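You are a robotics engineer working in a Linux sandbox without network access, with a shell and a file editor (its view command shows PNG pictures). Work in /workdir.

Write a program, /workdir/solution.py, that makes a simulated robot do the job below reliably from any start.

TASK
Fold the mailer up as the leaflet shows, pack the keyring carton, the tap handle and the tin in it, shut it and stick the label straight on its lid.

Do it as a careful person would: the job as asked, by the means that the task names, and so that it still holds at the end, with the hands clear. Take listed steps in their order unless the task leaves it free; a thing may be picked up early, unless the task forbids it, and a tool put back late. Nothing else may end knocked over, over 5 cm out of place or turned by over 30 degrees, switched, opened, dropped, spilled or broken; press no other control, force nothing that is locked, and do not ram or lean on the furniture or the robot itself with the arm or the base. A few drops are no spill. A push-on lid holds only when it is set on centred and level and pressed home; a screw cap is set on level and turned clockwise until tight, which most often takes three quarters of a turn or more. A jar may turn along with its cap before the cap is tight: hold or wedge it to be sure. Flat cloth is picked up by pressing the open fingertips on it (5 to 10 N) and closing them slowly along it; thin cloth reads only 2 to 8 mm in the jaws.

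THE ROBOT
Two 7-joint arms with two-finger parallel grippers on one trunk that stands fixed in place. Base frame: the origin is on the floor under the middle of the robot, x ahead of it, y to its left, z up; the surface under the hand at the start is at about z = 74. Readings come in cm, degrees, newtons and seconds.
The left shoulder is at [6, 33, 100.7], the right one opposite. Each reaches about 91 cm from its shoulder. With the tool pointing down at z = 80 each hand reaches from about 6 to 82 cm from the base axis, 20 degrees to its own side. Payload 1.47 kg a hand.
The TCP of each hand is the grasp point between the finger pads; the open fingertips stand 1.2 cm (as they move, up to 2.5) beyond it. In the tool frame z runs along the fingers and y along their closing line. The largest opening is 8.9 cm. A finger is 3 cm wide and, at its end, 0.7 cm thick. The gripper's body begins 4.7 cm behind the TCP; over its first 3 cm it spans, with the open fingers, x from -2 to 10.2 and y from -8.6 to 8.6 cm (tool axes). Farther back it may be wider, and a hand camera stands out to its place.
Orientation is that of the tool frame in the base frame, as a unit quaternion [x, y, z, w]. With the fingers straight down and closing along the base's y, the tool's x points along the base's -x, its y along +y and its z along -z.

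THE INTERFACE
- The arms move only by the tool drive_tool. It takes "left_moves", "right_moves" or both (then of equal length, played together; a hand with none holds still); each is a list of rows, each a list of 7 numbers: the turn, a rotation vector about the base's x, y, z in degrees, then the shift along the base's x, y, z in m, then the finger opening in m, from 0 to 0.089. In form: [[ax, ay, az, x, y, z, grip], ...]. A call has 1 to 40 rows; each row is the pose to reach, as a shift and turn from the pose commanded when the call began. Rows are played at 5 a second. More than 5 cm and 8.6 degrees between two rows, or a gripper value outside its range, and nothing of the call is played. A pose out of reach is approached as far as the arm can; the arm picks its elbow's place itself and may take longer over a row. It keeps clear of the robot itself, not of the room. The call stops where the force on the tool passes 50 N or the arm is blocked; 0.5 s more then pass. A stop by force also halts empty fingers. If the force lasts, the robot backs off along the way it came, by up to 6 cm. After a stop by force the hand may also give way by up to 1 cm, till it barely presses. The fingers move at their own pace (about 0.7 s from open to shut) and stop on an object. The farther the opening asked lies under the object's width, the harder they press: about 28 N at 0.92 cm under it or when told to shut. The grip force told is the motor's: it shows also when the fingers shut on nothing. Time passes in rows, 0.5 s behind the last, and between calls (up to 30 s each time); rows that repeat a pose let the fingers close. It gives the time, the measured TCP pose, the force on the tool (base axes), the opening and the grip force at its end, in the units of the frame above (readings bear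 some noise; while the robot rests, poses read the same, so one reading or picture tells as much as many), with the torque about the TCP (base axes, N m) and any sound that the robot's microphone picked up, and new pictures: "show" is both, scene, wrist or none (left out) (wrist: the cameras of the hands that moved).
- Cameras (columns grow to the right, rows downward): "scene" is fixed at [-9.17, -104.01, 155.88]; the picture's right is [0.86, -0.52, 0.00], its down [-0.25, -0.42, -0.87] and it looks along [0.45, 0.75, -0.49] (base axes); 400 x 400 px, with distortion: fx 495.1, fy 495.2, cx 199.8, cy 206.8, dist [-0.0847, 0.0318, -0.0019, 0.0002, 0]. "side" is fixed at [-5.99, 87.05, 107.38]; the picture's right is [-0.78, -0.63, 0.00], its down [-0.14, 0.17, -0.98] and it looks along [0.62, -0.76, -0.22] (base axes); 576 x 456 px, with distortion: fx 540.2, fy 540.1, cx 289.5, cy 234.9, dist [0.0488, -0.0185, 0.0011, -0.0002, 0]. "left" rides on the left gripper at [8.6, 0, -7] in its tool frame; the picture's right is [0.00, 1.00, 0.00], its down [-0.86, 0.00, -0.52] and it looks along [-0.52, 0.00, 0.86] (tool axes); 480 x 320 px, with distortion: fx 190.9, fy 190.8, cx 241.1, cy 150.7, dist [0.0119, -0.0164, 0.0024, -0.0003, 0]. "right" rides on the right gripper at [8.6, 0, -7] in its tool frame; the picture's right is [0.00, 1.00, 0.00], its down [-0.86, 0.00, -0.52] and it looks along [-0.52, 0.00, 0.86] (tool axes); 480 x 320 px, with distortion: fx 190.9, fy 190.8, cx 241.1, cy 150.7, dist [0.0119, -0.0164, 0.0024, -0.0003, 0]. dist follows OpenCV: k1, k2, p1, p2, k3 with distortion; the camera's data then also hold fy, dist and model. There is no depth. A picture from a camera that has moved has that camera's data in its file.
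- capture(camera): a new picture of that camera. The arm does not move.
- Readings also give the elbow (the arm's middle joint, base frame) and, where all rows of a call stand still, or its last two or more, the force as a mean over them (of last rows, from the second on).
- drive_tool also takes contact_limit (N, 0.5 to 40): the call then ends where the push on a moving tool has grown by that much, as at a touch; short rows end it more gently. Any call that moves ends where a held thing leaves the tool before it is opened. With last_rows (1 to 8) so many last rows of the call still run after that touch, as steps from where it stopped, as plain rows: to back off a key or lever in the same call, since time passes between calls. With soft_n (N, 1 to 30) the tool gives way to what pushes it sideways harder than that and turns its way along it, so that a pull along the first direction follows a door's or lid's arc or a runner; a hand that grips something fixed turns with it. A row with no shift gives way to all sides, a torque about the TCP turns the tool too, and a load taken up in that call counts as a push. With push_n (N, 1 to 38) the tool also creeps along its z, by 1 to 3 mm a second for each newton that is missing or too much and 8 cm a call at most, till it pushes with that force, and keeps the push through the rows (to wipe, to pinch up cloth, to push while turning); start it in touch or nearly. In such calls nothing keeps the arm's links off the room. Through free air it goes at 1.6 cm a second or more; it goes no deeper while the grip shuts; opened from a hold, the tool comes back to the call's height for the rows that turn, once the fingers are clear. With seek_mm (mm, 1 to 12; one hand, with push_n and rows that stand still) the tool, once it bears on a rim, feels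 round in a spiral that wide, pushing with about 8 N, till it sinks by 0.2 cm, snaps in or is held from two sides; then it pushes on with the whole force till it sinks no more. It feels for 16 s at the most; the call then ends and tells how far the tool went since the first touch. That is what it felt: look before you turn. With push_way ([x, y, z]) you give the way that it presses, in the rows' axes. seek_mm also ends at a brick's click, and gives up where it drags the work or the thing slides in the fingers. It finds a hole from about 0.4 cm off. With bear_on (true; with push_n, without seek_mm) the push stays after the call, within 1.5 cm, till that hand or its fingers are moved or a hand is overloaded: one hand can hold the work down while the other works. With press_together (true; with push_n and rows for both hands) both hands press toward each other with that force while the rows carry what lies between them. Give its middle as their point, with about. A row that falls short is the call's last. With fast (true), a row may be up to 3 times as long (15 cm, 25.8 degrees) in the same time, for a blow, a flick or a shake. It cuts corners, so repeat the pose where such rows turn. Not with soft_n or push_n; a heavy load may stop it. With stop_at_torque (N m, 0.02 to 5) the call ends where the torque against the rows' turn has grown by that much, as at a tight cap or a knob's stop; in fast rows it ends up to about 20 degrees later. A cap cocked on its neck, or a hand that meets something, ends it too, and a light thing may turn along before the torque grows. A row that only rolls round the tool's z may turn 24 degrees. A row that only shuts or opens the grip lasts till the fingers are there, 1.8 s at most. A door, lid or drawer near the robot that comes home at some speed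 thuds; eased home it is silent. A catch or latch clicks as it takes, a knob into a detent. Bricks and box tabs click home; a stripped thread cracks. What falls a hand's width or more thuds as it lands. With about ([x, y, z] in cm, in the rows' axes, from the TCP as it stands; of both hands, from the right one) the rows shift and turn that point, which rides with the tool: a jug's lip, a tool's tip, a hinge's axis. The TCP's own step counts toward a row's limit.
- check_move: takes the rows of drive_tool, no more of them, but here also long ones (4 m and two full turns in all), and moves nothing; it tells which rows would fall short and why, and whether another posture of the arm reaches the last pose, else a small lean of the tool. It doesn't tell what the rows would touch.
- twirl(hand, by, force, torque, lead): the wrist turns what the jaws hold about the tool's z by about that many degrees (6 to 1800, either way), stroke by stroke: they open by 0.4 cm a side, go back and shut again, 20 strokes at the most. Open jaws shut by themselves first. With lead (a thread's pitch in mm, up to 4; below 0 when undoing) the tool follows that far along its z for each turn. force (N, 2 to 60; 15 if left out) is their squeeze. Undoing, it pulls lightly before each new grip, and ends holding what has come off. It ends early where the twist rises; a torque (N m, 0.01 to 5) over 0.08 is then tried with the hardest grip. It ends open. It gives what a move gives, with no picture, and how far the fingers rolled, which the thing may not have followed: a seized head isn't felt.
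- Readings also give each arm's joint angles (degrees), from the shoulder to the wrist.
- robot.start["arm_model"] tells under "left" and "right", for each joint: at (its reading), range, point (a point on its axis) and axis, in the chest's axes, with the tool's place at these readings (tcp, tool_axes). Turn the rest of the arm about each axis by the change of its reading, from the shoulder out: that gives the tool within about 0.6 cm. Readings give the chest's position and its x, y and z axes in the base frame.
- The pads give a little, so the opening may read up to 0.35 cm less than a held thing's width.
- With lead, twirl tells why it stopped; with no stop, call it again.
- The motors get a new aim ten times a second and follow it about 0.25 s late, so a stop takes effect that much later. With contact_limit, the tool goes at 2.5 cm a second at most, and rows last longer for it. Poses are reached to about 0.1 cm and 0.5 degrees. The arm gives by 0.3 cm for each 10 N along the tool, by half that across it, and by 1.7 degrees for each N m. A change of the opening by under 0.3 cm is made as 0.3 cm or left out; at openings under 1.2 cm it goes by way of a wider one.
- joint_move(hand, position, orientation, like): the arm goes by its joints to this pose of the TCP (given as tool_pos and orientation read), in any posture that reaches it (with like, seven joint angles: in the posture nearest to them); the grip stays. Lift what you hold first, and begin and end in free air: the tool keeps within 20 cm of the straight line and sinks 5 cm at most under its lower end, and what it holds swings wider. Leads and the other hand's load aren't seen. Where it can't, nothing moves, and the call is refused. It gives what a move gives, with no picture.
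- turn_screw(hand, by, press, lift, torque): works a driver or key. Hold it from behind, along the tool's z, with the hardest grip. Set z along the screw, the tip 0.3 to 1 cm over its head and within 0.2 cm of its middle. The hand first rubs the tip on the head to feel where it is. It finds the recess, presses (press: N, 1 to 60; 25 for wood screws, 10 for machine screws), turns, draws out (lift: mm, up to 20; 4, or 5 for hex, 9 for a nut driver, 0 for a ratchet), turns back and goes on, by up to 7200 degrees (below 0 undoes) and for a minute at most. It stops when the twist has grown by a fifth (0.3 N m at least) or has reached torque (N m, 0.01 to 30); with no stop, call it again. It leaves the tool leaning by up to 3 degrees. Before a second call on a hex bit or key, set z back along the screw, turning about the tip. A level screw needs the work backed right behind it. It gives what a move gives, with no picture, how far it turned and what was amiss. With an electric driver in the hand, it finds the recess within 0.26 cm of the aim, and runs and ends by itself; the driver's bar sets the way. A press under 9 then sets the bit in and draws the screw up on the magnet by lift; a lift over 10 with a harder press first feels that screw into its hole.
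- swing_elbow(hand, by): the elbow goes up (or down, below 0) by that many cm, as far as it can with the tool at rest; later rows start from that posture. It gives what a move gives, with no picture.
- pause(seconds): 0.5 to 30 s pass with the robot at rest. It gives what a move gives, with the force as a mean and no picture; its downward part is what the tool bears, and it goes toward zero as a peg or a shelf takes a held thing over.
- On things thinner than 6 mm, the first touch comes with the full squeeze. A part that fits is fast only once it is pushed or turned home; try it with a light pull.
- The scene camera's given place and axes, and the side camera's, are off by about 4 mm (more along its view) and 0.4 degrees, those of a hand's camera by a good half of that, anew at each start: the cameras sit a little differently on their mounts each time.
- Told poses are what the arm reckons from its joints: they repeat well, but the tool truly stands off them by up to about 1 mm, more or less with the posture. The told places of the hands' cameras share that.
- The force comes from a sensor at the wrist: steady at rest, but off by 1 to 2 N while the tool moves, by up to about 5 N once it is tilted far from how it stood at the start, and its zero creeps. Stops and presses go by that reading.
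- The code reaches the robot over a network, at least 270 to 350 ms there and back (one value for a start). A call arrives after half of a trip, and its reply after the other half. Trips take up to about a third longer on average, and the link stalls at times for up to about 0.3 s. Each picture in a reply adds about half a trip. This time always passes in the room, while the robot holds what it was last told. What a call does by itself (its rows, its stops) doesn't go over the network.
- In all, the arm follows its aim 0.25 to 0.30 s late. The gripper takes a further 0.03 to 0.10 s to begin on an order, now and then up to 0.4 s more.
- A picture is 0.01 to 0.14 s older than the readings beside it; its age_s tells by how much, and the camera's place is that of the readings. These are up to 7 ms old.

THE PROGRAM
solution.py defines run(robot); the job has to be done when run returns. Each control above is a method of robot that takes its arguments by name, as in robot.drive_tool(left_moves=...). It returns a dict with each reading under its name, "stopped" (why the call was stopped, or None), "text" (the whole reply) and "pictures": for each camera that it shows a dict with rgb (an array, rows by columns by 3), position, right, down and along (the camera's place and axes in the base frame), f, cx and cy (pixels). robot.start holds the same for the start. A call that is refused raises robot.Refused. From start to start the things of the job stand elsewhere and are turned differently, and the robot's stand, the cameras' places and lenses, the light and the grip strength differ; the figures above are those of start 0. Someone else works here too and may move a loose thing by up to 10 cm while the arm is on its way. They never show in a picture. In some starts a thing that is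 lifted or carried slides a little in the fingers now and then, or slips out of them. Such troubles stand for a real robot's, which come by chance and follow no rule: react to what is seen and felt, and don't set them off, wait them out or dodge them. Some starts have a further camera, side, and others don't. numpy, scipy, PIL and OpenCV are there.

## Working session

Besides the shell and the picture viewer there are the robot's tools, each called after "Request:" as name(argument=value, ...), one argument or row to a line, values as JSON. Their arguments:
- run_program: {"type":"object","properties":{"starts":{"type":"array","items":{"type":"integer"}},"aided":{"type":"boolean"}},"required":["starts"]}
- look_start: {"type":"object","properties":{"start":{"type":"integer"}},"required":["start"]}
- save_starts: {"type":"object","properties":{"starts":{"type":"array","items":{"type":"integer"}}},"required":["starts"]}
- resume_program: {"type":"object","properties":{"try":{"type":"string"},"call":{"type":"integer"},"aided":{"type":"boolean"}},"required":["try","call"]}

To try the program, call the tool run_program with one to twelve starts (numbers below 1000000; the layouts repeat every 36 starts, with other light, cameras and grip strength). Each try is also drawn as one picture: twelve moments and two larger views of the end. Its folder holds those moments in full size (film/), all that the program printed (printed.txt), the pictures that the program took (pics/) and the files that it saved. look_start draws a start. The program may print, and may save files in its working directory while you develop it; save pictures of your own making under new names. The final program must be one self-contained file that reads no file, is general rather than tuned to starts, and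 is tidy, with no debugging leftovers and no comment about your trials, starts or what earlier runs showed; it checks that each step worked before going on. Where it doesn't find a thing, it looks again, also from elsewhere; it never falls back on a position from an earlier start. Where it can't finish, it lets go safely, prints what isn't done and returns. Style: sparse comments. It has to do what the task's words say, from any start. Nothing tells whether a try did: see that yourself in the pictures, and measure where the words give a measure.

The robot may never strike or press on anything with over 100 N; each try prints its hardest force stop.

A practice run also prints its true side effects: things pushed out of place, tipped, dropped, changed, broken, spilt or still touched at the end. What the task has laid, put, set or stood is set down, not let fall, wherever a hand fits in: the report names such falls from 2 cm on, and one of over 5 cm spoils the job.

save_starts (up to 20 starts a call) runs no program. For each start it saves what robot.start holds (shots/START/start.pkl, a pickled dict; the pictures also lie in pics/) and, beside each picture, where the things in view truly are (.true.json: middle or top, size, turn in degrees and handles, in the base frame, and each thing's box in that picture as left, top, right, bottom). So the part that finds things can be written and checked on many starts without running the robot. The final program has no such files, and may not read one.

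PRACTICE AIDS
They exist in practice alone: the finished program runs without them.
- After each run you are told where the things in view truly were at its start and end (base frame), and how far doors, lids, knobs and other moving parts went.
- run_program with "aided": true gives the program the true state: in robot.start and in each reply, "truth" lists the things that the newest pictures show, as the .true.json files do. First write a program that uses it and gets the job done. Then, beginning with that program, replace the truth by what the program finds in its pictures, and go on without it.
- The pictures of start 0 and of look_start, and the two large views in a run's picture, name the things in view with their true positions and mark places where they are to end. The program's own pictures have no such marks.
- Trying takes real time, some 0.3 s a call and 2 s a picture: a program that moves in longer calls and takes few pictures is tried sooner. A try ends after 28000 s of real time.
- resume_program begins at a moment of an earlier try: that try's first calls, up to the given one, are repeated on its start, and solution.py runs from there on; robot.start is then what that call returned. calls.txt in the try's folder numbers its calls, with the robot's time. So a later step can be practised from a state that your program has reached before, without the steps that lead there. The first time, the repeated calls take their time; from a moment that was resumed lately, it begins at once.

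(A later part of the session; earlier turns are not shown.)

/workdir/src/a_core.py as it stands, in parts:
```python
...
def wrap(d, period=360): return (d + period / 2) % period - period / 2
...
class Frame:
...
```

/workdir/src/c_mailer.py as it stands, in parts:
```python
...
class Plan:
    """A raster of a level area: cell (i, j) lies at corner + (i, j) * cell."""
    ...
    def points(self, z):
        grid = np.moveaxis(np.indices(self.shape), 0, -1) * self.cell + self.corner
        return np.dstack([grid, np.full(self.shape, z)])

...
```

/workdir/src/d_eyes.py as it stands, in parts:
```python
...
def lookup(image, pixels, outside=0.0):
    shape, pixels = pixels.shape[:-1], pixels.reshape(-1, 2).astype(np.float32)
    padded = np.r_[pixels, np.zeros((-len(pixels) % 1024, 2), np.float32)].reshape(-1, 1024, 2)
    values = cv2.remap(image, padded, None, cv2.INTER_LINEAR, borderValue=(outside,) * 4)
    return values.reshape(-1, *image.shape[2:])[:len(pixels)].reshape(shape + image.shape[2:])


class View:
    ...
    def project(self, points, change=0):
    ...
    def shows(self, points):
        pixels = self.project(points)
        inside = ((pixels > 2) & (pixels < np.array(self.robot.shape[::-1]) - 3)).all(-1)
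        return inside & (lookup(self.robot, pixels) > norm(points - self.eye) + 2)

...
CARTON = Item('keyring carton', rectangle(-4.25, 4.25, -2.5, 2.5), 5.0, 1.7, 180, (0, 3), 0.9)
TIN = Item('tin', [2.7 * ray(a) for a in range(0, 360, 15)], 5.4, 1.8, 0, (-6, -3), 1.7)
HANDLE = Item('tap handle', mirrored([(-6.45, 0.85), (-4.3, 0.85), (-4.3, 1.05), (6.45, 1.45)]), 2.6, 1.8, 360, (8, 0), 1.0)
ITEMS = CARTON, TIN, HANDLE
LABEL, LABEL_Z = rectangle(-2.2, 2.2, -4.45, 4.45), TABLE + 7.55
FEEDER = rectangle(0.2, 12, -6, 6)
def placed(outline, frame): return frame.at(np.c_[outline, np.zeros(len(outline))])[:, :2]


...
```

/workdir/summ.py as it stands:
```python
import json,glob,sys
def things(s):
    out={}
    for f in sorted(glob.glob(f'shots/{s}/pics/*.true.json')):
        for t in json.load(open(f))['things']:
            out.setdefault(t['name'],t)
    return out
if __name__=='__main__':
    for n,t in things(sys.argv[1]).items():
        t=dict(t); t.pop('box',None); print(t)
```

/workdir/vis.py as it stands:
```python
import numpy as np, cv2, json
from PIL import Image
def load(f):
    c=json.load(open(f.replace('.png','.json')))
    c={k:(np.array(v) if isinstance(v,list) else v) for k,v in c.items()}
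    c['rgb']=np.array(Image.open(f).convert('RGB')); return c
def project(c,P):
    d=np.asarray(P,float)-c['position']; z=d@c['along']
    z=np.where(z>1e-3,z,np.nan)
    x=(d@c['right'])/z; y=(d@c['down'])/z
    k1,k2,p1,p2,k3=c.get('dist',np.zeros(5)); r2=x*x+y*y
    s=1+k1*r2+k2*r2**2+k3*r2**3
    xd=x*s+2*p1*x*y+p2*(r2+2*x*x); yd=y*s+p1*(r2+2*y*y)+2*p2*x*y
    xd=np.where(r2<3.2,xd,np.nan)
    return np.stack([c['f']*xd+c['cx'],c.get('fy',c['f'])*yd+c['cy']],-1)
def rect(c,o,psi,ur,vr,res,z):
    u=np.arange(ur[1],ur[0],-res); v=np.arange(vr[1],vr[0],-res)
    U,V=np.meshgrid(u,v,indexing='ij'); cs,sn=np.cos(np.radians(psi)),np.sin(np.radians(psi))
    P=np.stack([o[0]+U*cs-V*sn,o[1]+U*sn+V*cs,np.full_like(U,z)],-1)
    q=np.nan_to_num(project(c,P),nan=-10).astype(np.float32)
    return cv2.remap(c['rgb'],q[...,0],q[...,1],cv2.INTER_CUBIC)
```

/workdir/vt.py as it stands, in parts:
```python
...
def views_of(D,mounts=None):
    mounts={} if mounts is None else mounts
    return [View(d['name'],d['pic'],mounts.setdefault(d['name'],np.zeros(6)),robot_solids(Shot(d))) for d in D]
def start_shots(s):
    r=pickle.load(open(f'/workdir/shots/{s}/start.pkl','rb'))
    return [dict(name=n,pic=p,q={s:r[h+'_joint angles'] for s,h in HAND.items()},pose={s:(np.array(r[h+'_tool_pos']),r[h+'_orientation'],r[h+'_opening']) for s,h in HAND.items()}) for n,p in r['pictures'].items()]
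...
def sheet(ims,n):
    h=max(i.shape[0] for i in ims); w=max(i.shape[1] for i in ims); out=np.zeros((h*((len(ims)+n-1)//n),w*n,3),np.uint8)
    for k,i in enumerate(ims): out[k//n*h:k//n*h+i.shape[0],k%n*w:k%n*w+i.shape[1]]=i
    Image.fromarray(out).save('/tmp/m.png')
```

View /workdir/start0/pics/000_scene.png

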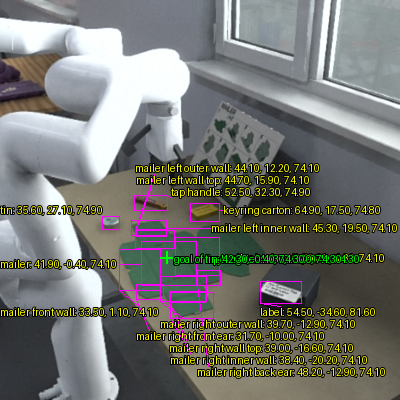

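```bash
cd /workdir && python3 summ.py 0 | cut -c1-330; python3 - <<'E'
from summ import things
import collections
c=collections.Counter()
for s in range(36):
    for n in things(s): c[n]+=1
print(c)
E
cat top.py | head -40
```

```text
{'name': 'mailer', 'centre': [41.9, -0.4, 74.1], 'size': [18.6, 10.3, 0.3], 'yaw': -100.0, 'tilt': 0, 'foot_top_z': [74.0, 74.3]}
{'name': 'keyring carton', 'centre': [64.9, 17.5, 74.8], 'size': [8.5, 5.0, 1.7], 'yaw': 1.0, 'tilt': 0, 'foot_top_z': [74.0, 75.7]}
{'name': 'mailer inside', 'top': [42.3, -0.4, 74.3], 'size': [14.2, 7.6], 'yaw': -100.0}
{'name': 'tap handle', 'centre': [52.5, 32.3, 74.9], 'size': [12.9, 2.9, 1.8], 'yaw': 118.0, 'tilt': 0, 'foot_top_z': [74.0, 75.8]}
{'name': 'tin', 'centre': [35.6, 27.1, 74.9], 'size': [5.4, 5.4, 1.8], 'yaw': 21.0, 'tilt': 0, 'foot_top_z': [74.0, 75.8]}
{'name': 'label', 'centre': [54.5, -34.6, 81.6], 'size': [8.9, 4.4, 0.0], 'yaw': -61.0, 'tilt': 0, 'foot_top_z': [81.5, 81.6]}
{'name': 'mailer right outer wall', 'centre': [39.7, -12.9, 74.1], 'moves': 'turns', 'axis': [-0.99, 0.17, 0.0], 'pivot': [40.3, -9.6, 74.1], 'now': -0.0, 'shut_open': [90.0, 0.0]}
{'name': 'mailer left inner wall', 'centre': [45.3, 19.5, 74.1], 'handles': [[45.8, 22.0, 74.1]], 'moves': 'turns', 'axis': [0.99, -0.17, 0.0], 'pivot': [44.8, 16.2, 74.1], 'now': -0.0, 'shut_open': [90.0, 0.0]}
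{'name': 'mailer right front ear', 'centre': [31.7, -10.0, 74.1], 'handles': [[31.7, -11.7, 74.1]], 'moves': 'turns', 'axis': [-0.99, 0.17, 0.0], 'pivot': [31.8, -7.7, 74.1], 'now': -0.0, 'shut_open': [90.0, 0.0]}
{'name': 'mailer right wall top', 'centre': [39.0, -16.6, 74.1], 'moves': 'turns', 'axis': [-0.99, 0.17, 0.0], 'pivot': [39.1, -16.3, 74.1], 'now': -0.0, 'shut_open': [90.0, 0.0]}
{'name': 'mailer right inner wall', 'centre': [38.4, -20.2, 74.1], 'handles': [[38.0, -22.8, 74.1]], 'moves': 'turns', 'axis': [-0.99, 0.17, 0.0], 'pivot': [39.0, -16.9, 74.1], 'now': -0.0, 'shut_open': [90.0, 0.0]}
{'name': 'mailer left wall top', 'centre': [44.7, 15.9, 74.1], 'moves': 'turns', 'axis': [0.99, -0.17, 0.0], 'pivot': [44.6, 15.5, 74.1], 'now': -0.0, 'shut_open': [90.0, 0.0]}
{'name': 'mailer right back ear', 'centre': [48.2, -12.9, 74.1], 'handles': [[47.6, -14.5, 74.1]], 'moves': 'turns', 'axis': [-0.99, 0.17, 0.0], 'pivot': [48.8, -10.7, 74.1], 'now': 0.0, 'shut_open': [90.0, 0.0]}
{'name': 'mailer front wall', 'centre': [33.5, 1.1, 74.1], 'moves': 'turns', 'axis': [0.17, 0.99, 0.0], 'pivot': [36.8, 0.5, 74.1], 'now': 0.0, 'shut_open': [90.0, 0.0]}
{'name': 'mailer back wall', 'centre': [50.3, -1.8, 74.1], 'moves': 'turns', 'axis': [-0.17, -0.99, 0.0], 'pivot': [46.9, -1.3, 74.1], 'now': -0.0, 'shut_open': [90.0, 0.0]}
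{'name': 'mailer left outer wall', 'centre': [44.1, 12.2, 74.1], 'moves': 'turns', 'axis': [0.99, -0.17, 0.0], 'pivot': [43.5, 8.8, 74.1], 'now': -0.0, 'shut_open': [90.0, 0.0]}
Counter({'mailer': 36, 'keyring carton': 36, 'mailer inside': 36, 'tap handle': 36, 'tin': 36, 'label': 36, 'mailer right outer wall': 34, 'mailer right wall top': 32, 'mailer right front ear': 31, 'mailer right inner wall': 30, 'mailer front wall': 30, 'mailer right back ear': 29, 'mailer back wall': 27, 'mailer left front ear': 22, 'mailer left inner wall': 21, 'mailer left outer wall': 20, 'mailer left wall top': 18, 'mailer right lid wing': 18, 'mailer lid': 13, 'mailer left back ear': 12, 'label feeder': 11, 'mailer left lid wing': 6, 'mailer tuck flap': 6})
import sys,glob,numpy as np,cv2
from vis import *
from summ import things
def top(s,res=0.4):
    cams={f.split('_')[-1][:-4]:load(f) for f in glob.glob(f'shots/{s}/pics/*.png')}
    out=None
    for n in ('scene','side','left','right'):
        if n not in cams: continue
        im=rect(cams[n],(0,0),0,(15,110),(-70,75),res,74.0)
        if n in('left','right'):
            c=dict(cams[n]); m=np.full_like(c['rgb'],255); m[200:]=0 if 0 else m[200:]; m[:130,120:360]=0; c['rgb']=m
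            k=rect(c,(0,0),0,(15,110),(-70,75),res,74.0)[...,0]>250
            Y=np.arange(75,-70,-res)[None,:]+0*k
            k&=(Y>8) if n=='left' else (Y<=8)
            out[k]=im[k]
        elif out is None: out=im
    out=np.ascontiguousarray(out)
    for x in range(20,110,20): cv2.putText(out,str(x),(0,int((110-x)/res)+3),0,0.3,(255,255,0))
    for y in range(-60,75,20): cv2.putText(out,str(y),(int((75-y)/res)-6,out.shape[0]-2),0,0.3,(255,255,0))
    cv2.putText(out,str(s),(20,14),0,0.5,(255,0,0),2)
    return out
if __name__=='__main__':
    a=int(sys.argv[1]); ims=[top(s) for s in range(a,a+int(sys.argv[2]))]
    Image.fromarray(np.vstack([np.hstack(ims[i:i+4]) for i in range(0,len(ims),4)])).save('/tmp/m.png')
```

```bash
cd /workdir && cat > lay.py <<'E'
from vt import *
from summ import things
XE=[26,31,26,41,31,31,41,41,31,46,26,26,26,41,36,26,31,36,26,41,36,41,36,36,36,26,36,36,41,31,36,31,31,36,36,41]
poses=pickle.load(open('/workdir/poses.pkl','rb'))
def layout(s):
    T=things(s); t=T['label']
    lab=Frame(t['centre'],t['yaw']+90 if abs(wrap(t['yaw']+90))<90 else t['yaw']-90,LABEL_Z)
    return Frame(*poses[s]),{it:Frame(T[it.name]['centre'],T[it.name]['yaw']) for it in ITEMS},lab,XE[s]
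K=2.2
def px(p): return np.round(np.c_[(62-np.array(p)[:,1])*K,(105-np.array(p)[:,0])*K]).astype(np.int32)
def canvas(s):
    B,I,L,xe=layout(s); im=np.full((int(90*K),int(122*K),3),40,np.uint8)
    cv2.fillPoly(im,[px([(xe,-70),(xe,70),(xe+71,70),(xe+71,-70)])],(150,125,95))
    for p in PANELS.values(): cv2.fillPoly(im,[px(placed(p[3],B))],(40,120,60))
    for it,F in I.items(): cv2.fillPoly(im,[px(placed(it.outline,F))],{CARTON:(255,220,0),TIN:(220,220,255),HANDLE:(120,40,0)}[it])
    cv2.fillPoly(im,[px(placed(FEEDER,L))],(20,20,20)); cv2.fillPoly(im,[px(placed(LABEL,L))],(255,255,255))
    cv2.circle(im,tuple(px([(47,0)])[0]),2,(255,0,0),-1)
    cv2.putText(im,str(s),(4,16),0,0.55,(255,255,255),2); im[:,-1]=0; im[-1]=0
    return im
if __name__=='__main__': sheet([canvas(s) for s in range(36)],6)
E
python3 lay.py
```

```text
(no output)
```

View /tmp/m.png

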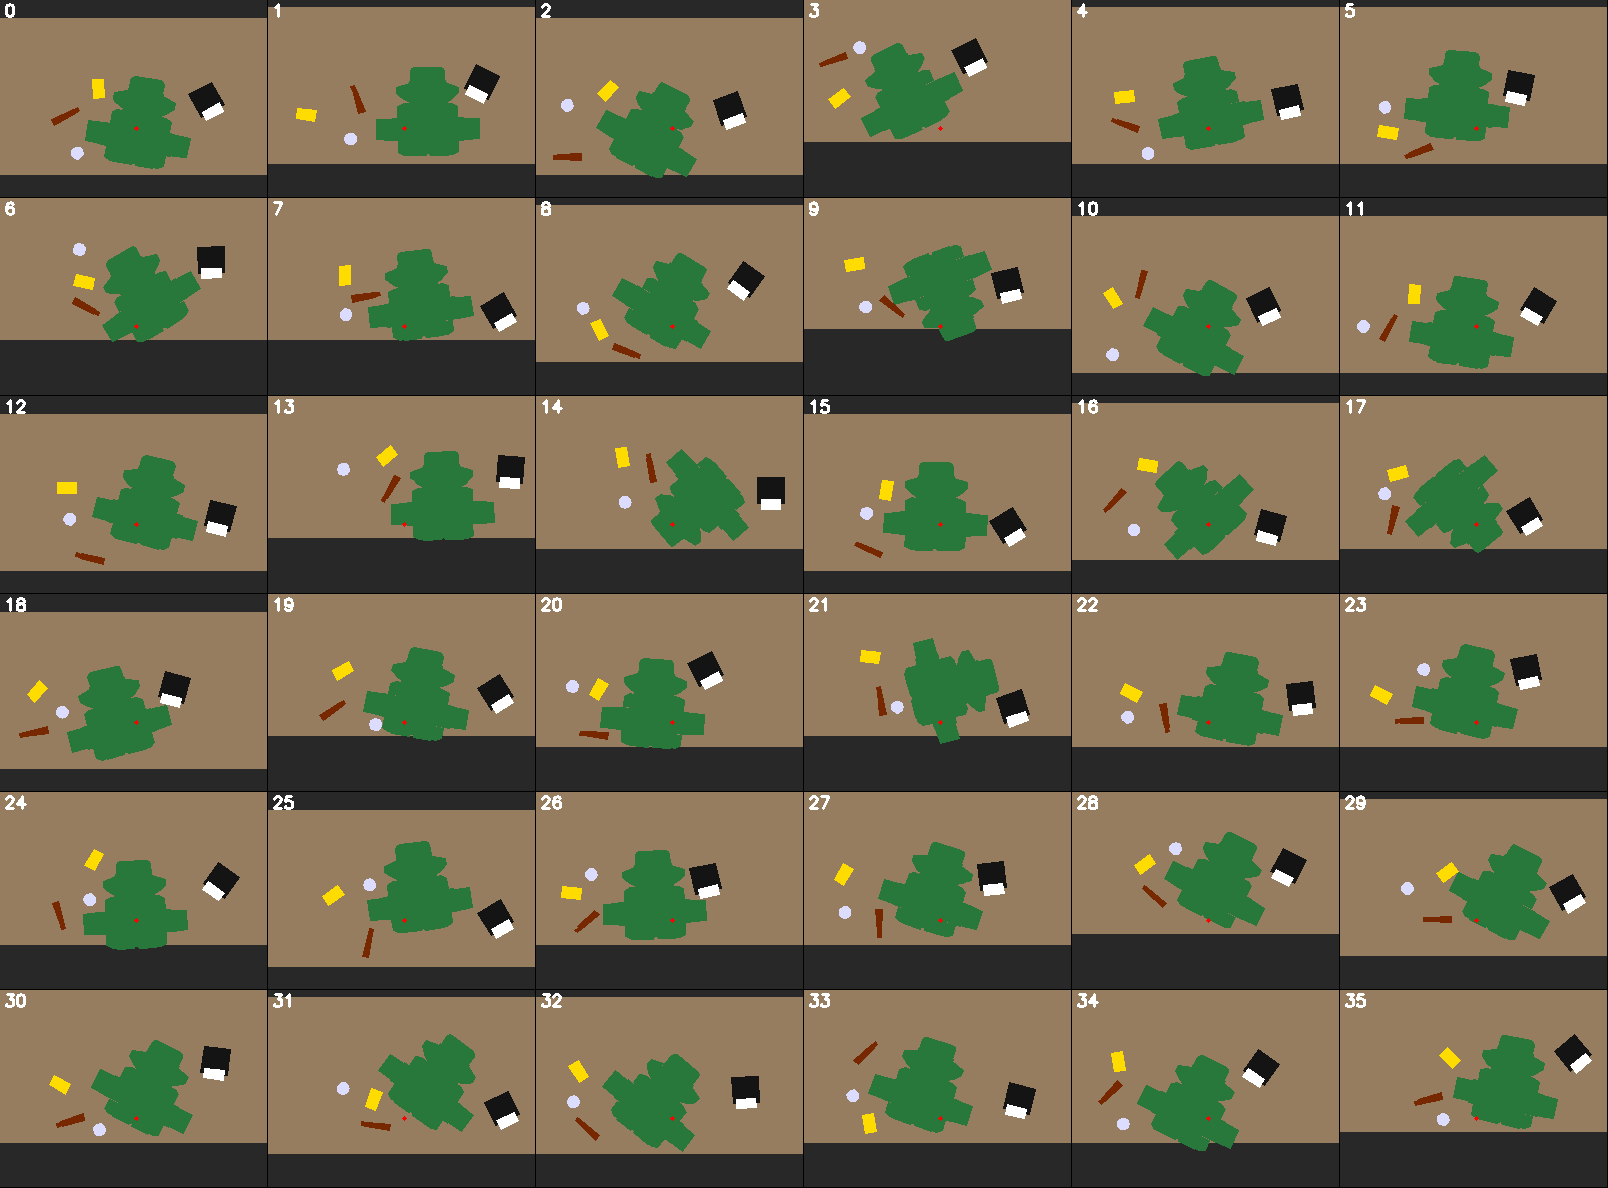

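```bash
cd /workdir && python3 - <<'E'
from PIL import Image, ImageDraw
M=Image.new('RGB',(9*180,4*170))
for s in range(36):
    i=Image.open(f'shots/{s}/pics/000_scene.png').convert('RGB') if 0 else None
    import pickle
    r=pickle.load(open(f'shots/{s}/start.pkl','rb'))
    i=Image.fromarray(r['pictures']['scene']['rgb']); w,h=i.size
    i=i.resize((180,170),Image.LANCZOS); ImageDraw.Draw(i).text((2,2),str(s),fill=(255,0,0)); M.paste(i,((s%9)*180,(s//9)*170))
M.save('/tmp/m.png')
E
```

```text
(no output)
```

View /tmp/m.png

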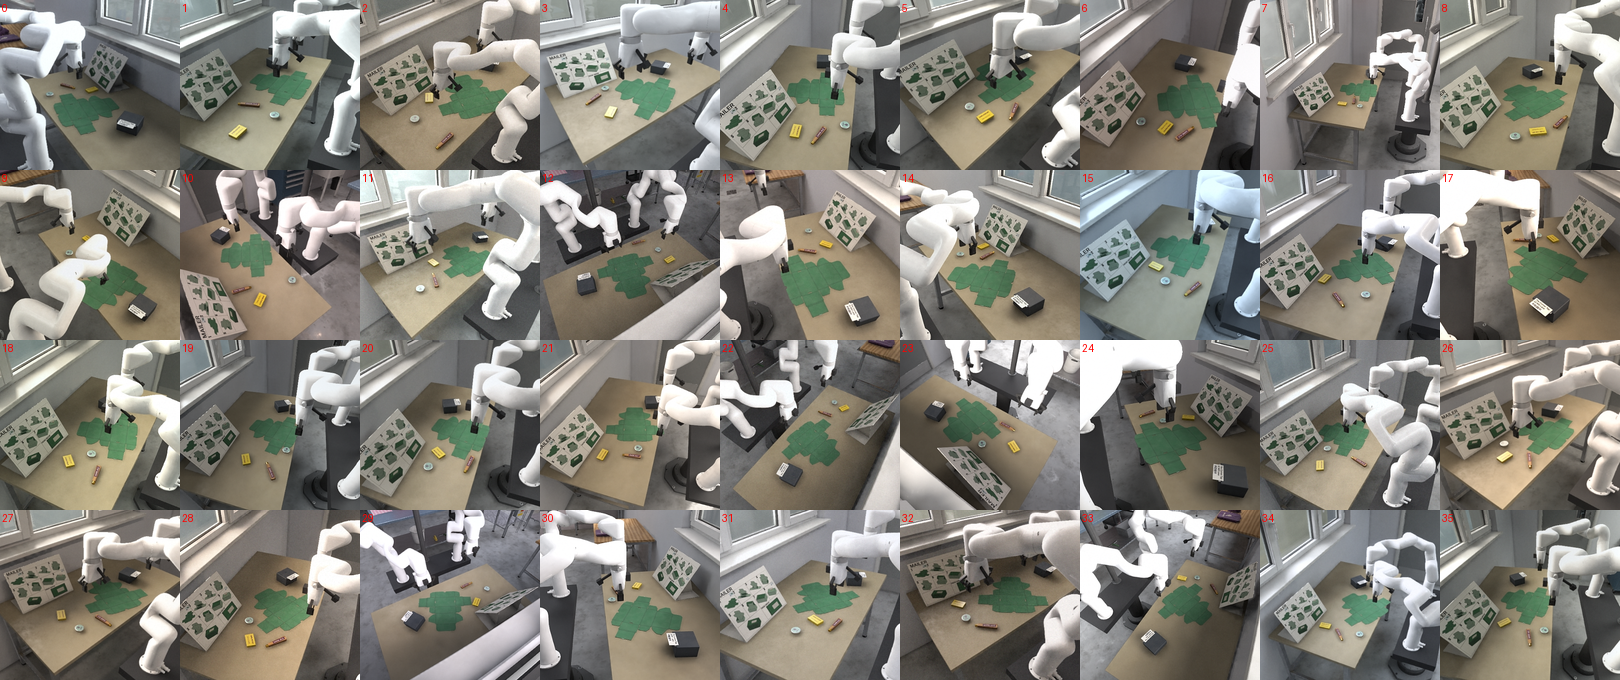

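```bash
cd /workdir && cat > leaf.py <<'E'
from lay import *
ims=[]
for s in map(int,sys.argv[1:]):
    V=views_of(start_shots(s)); P=Plan((45,-15),(60,85),0.25); pts=P.points(TABLE)
    best=None
    for v in V:
        if v.name!='left': continue
        im=np.clip(lookup(v.rgb,v.project(pts))*1.3,0,255).astype(np.uint8)
        k=v.shows(pts)
    for v in V:
        if v.name in('scene',):
            im[~k]=np.clip(lookup(v.rgb,v.project(pts))*1.3,0,255).astype(np.uint8)[~k]
    im=np.ascontiguousarray(im[::-1,::-1])
    for x in range(50,105,10): cv2.putText(im,str(x),(0,int((105-x)*4)+3),0,0.35,(255,255,0)); im[int((105-x)*4),::6]=(255,0,0)
    for y in range(-10,70,10): cv2.putText(im,str(y),(int((70-y)*4)-6,im.shape[0]-2),0,0.35,(255,255,0))
    cv2.putText(im,f'{s} e{XE[s]}',(20,14),0,0.5,(255,0,0),2); ims.append(im)
sheet(ims,4)
E
python3 leaf.py 0 2 10 11 12 15 18 25 3 16 21 6
```

```text
(no output)
```

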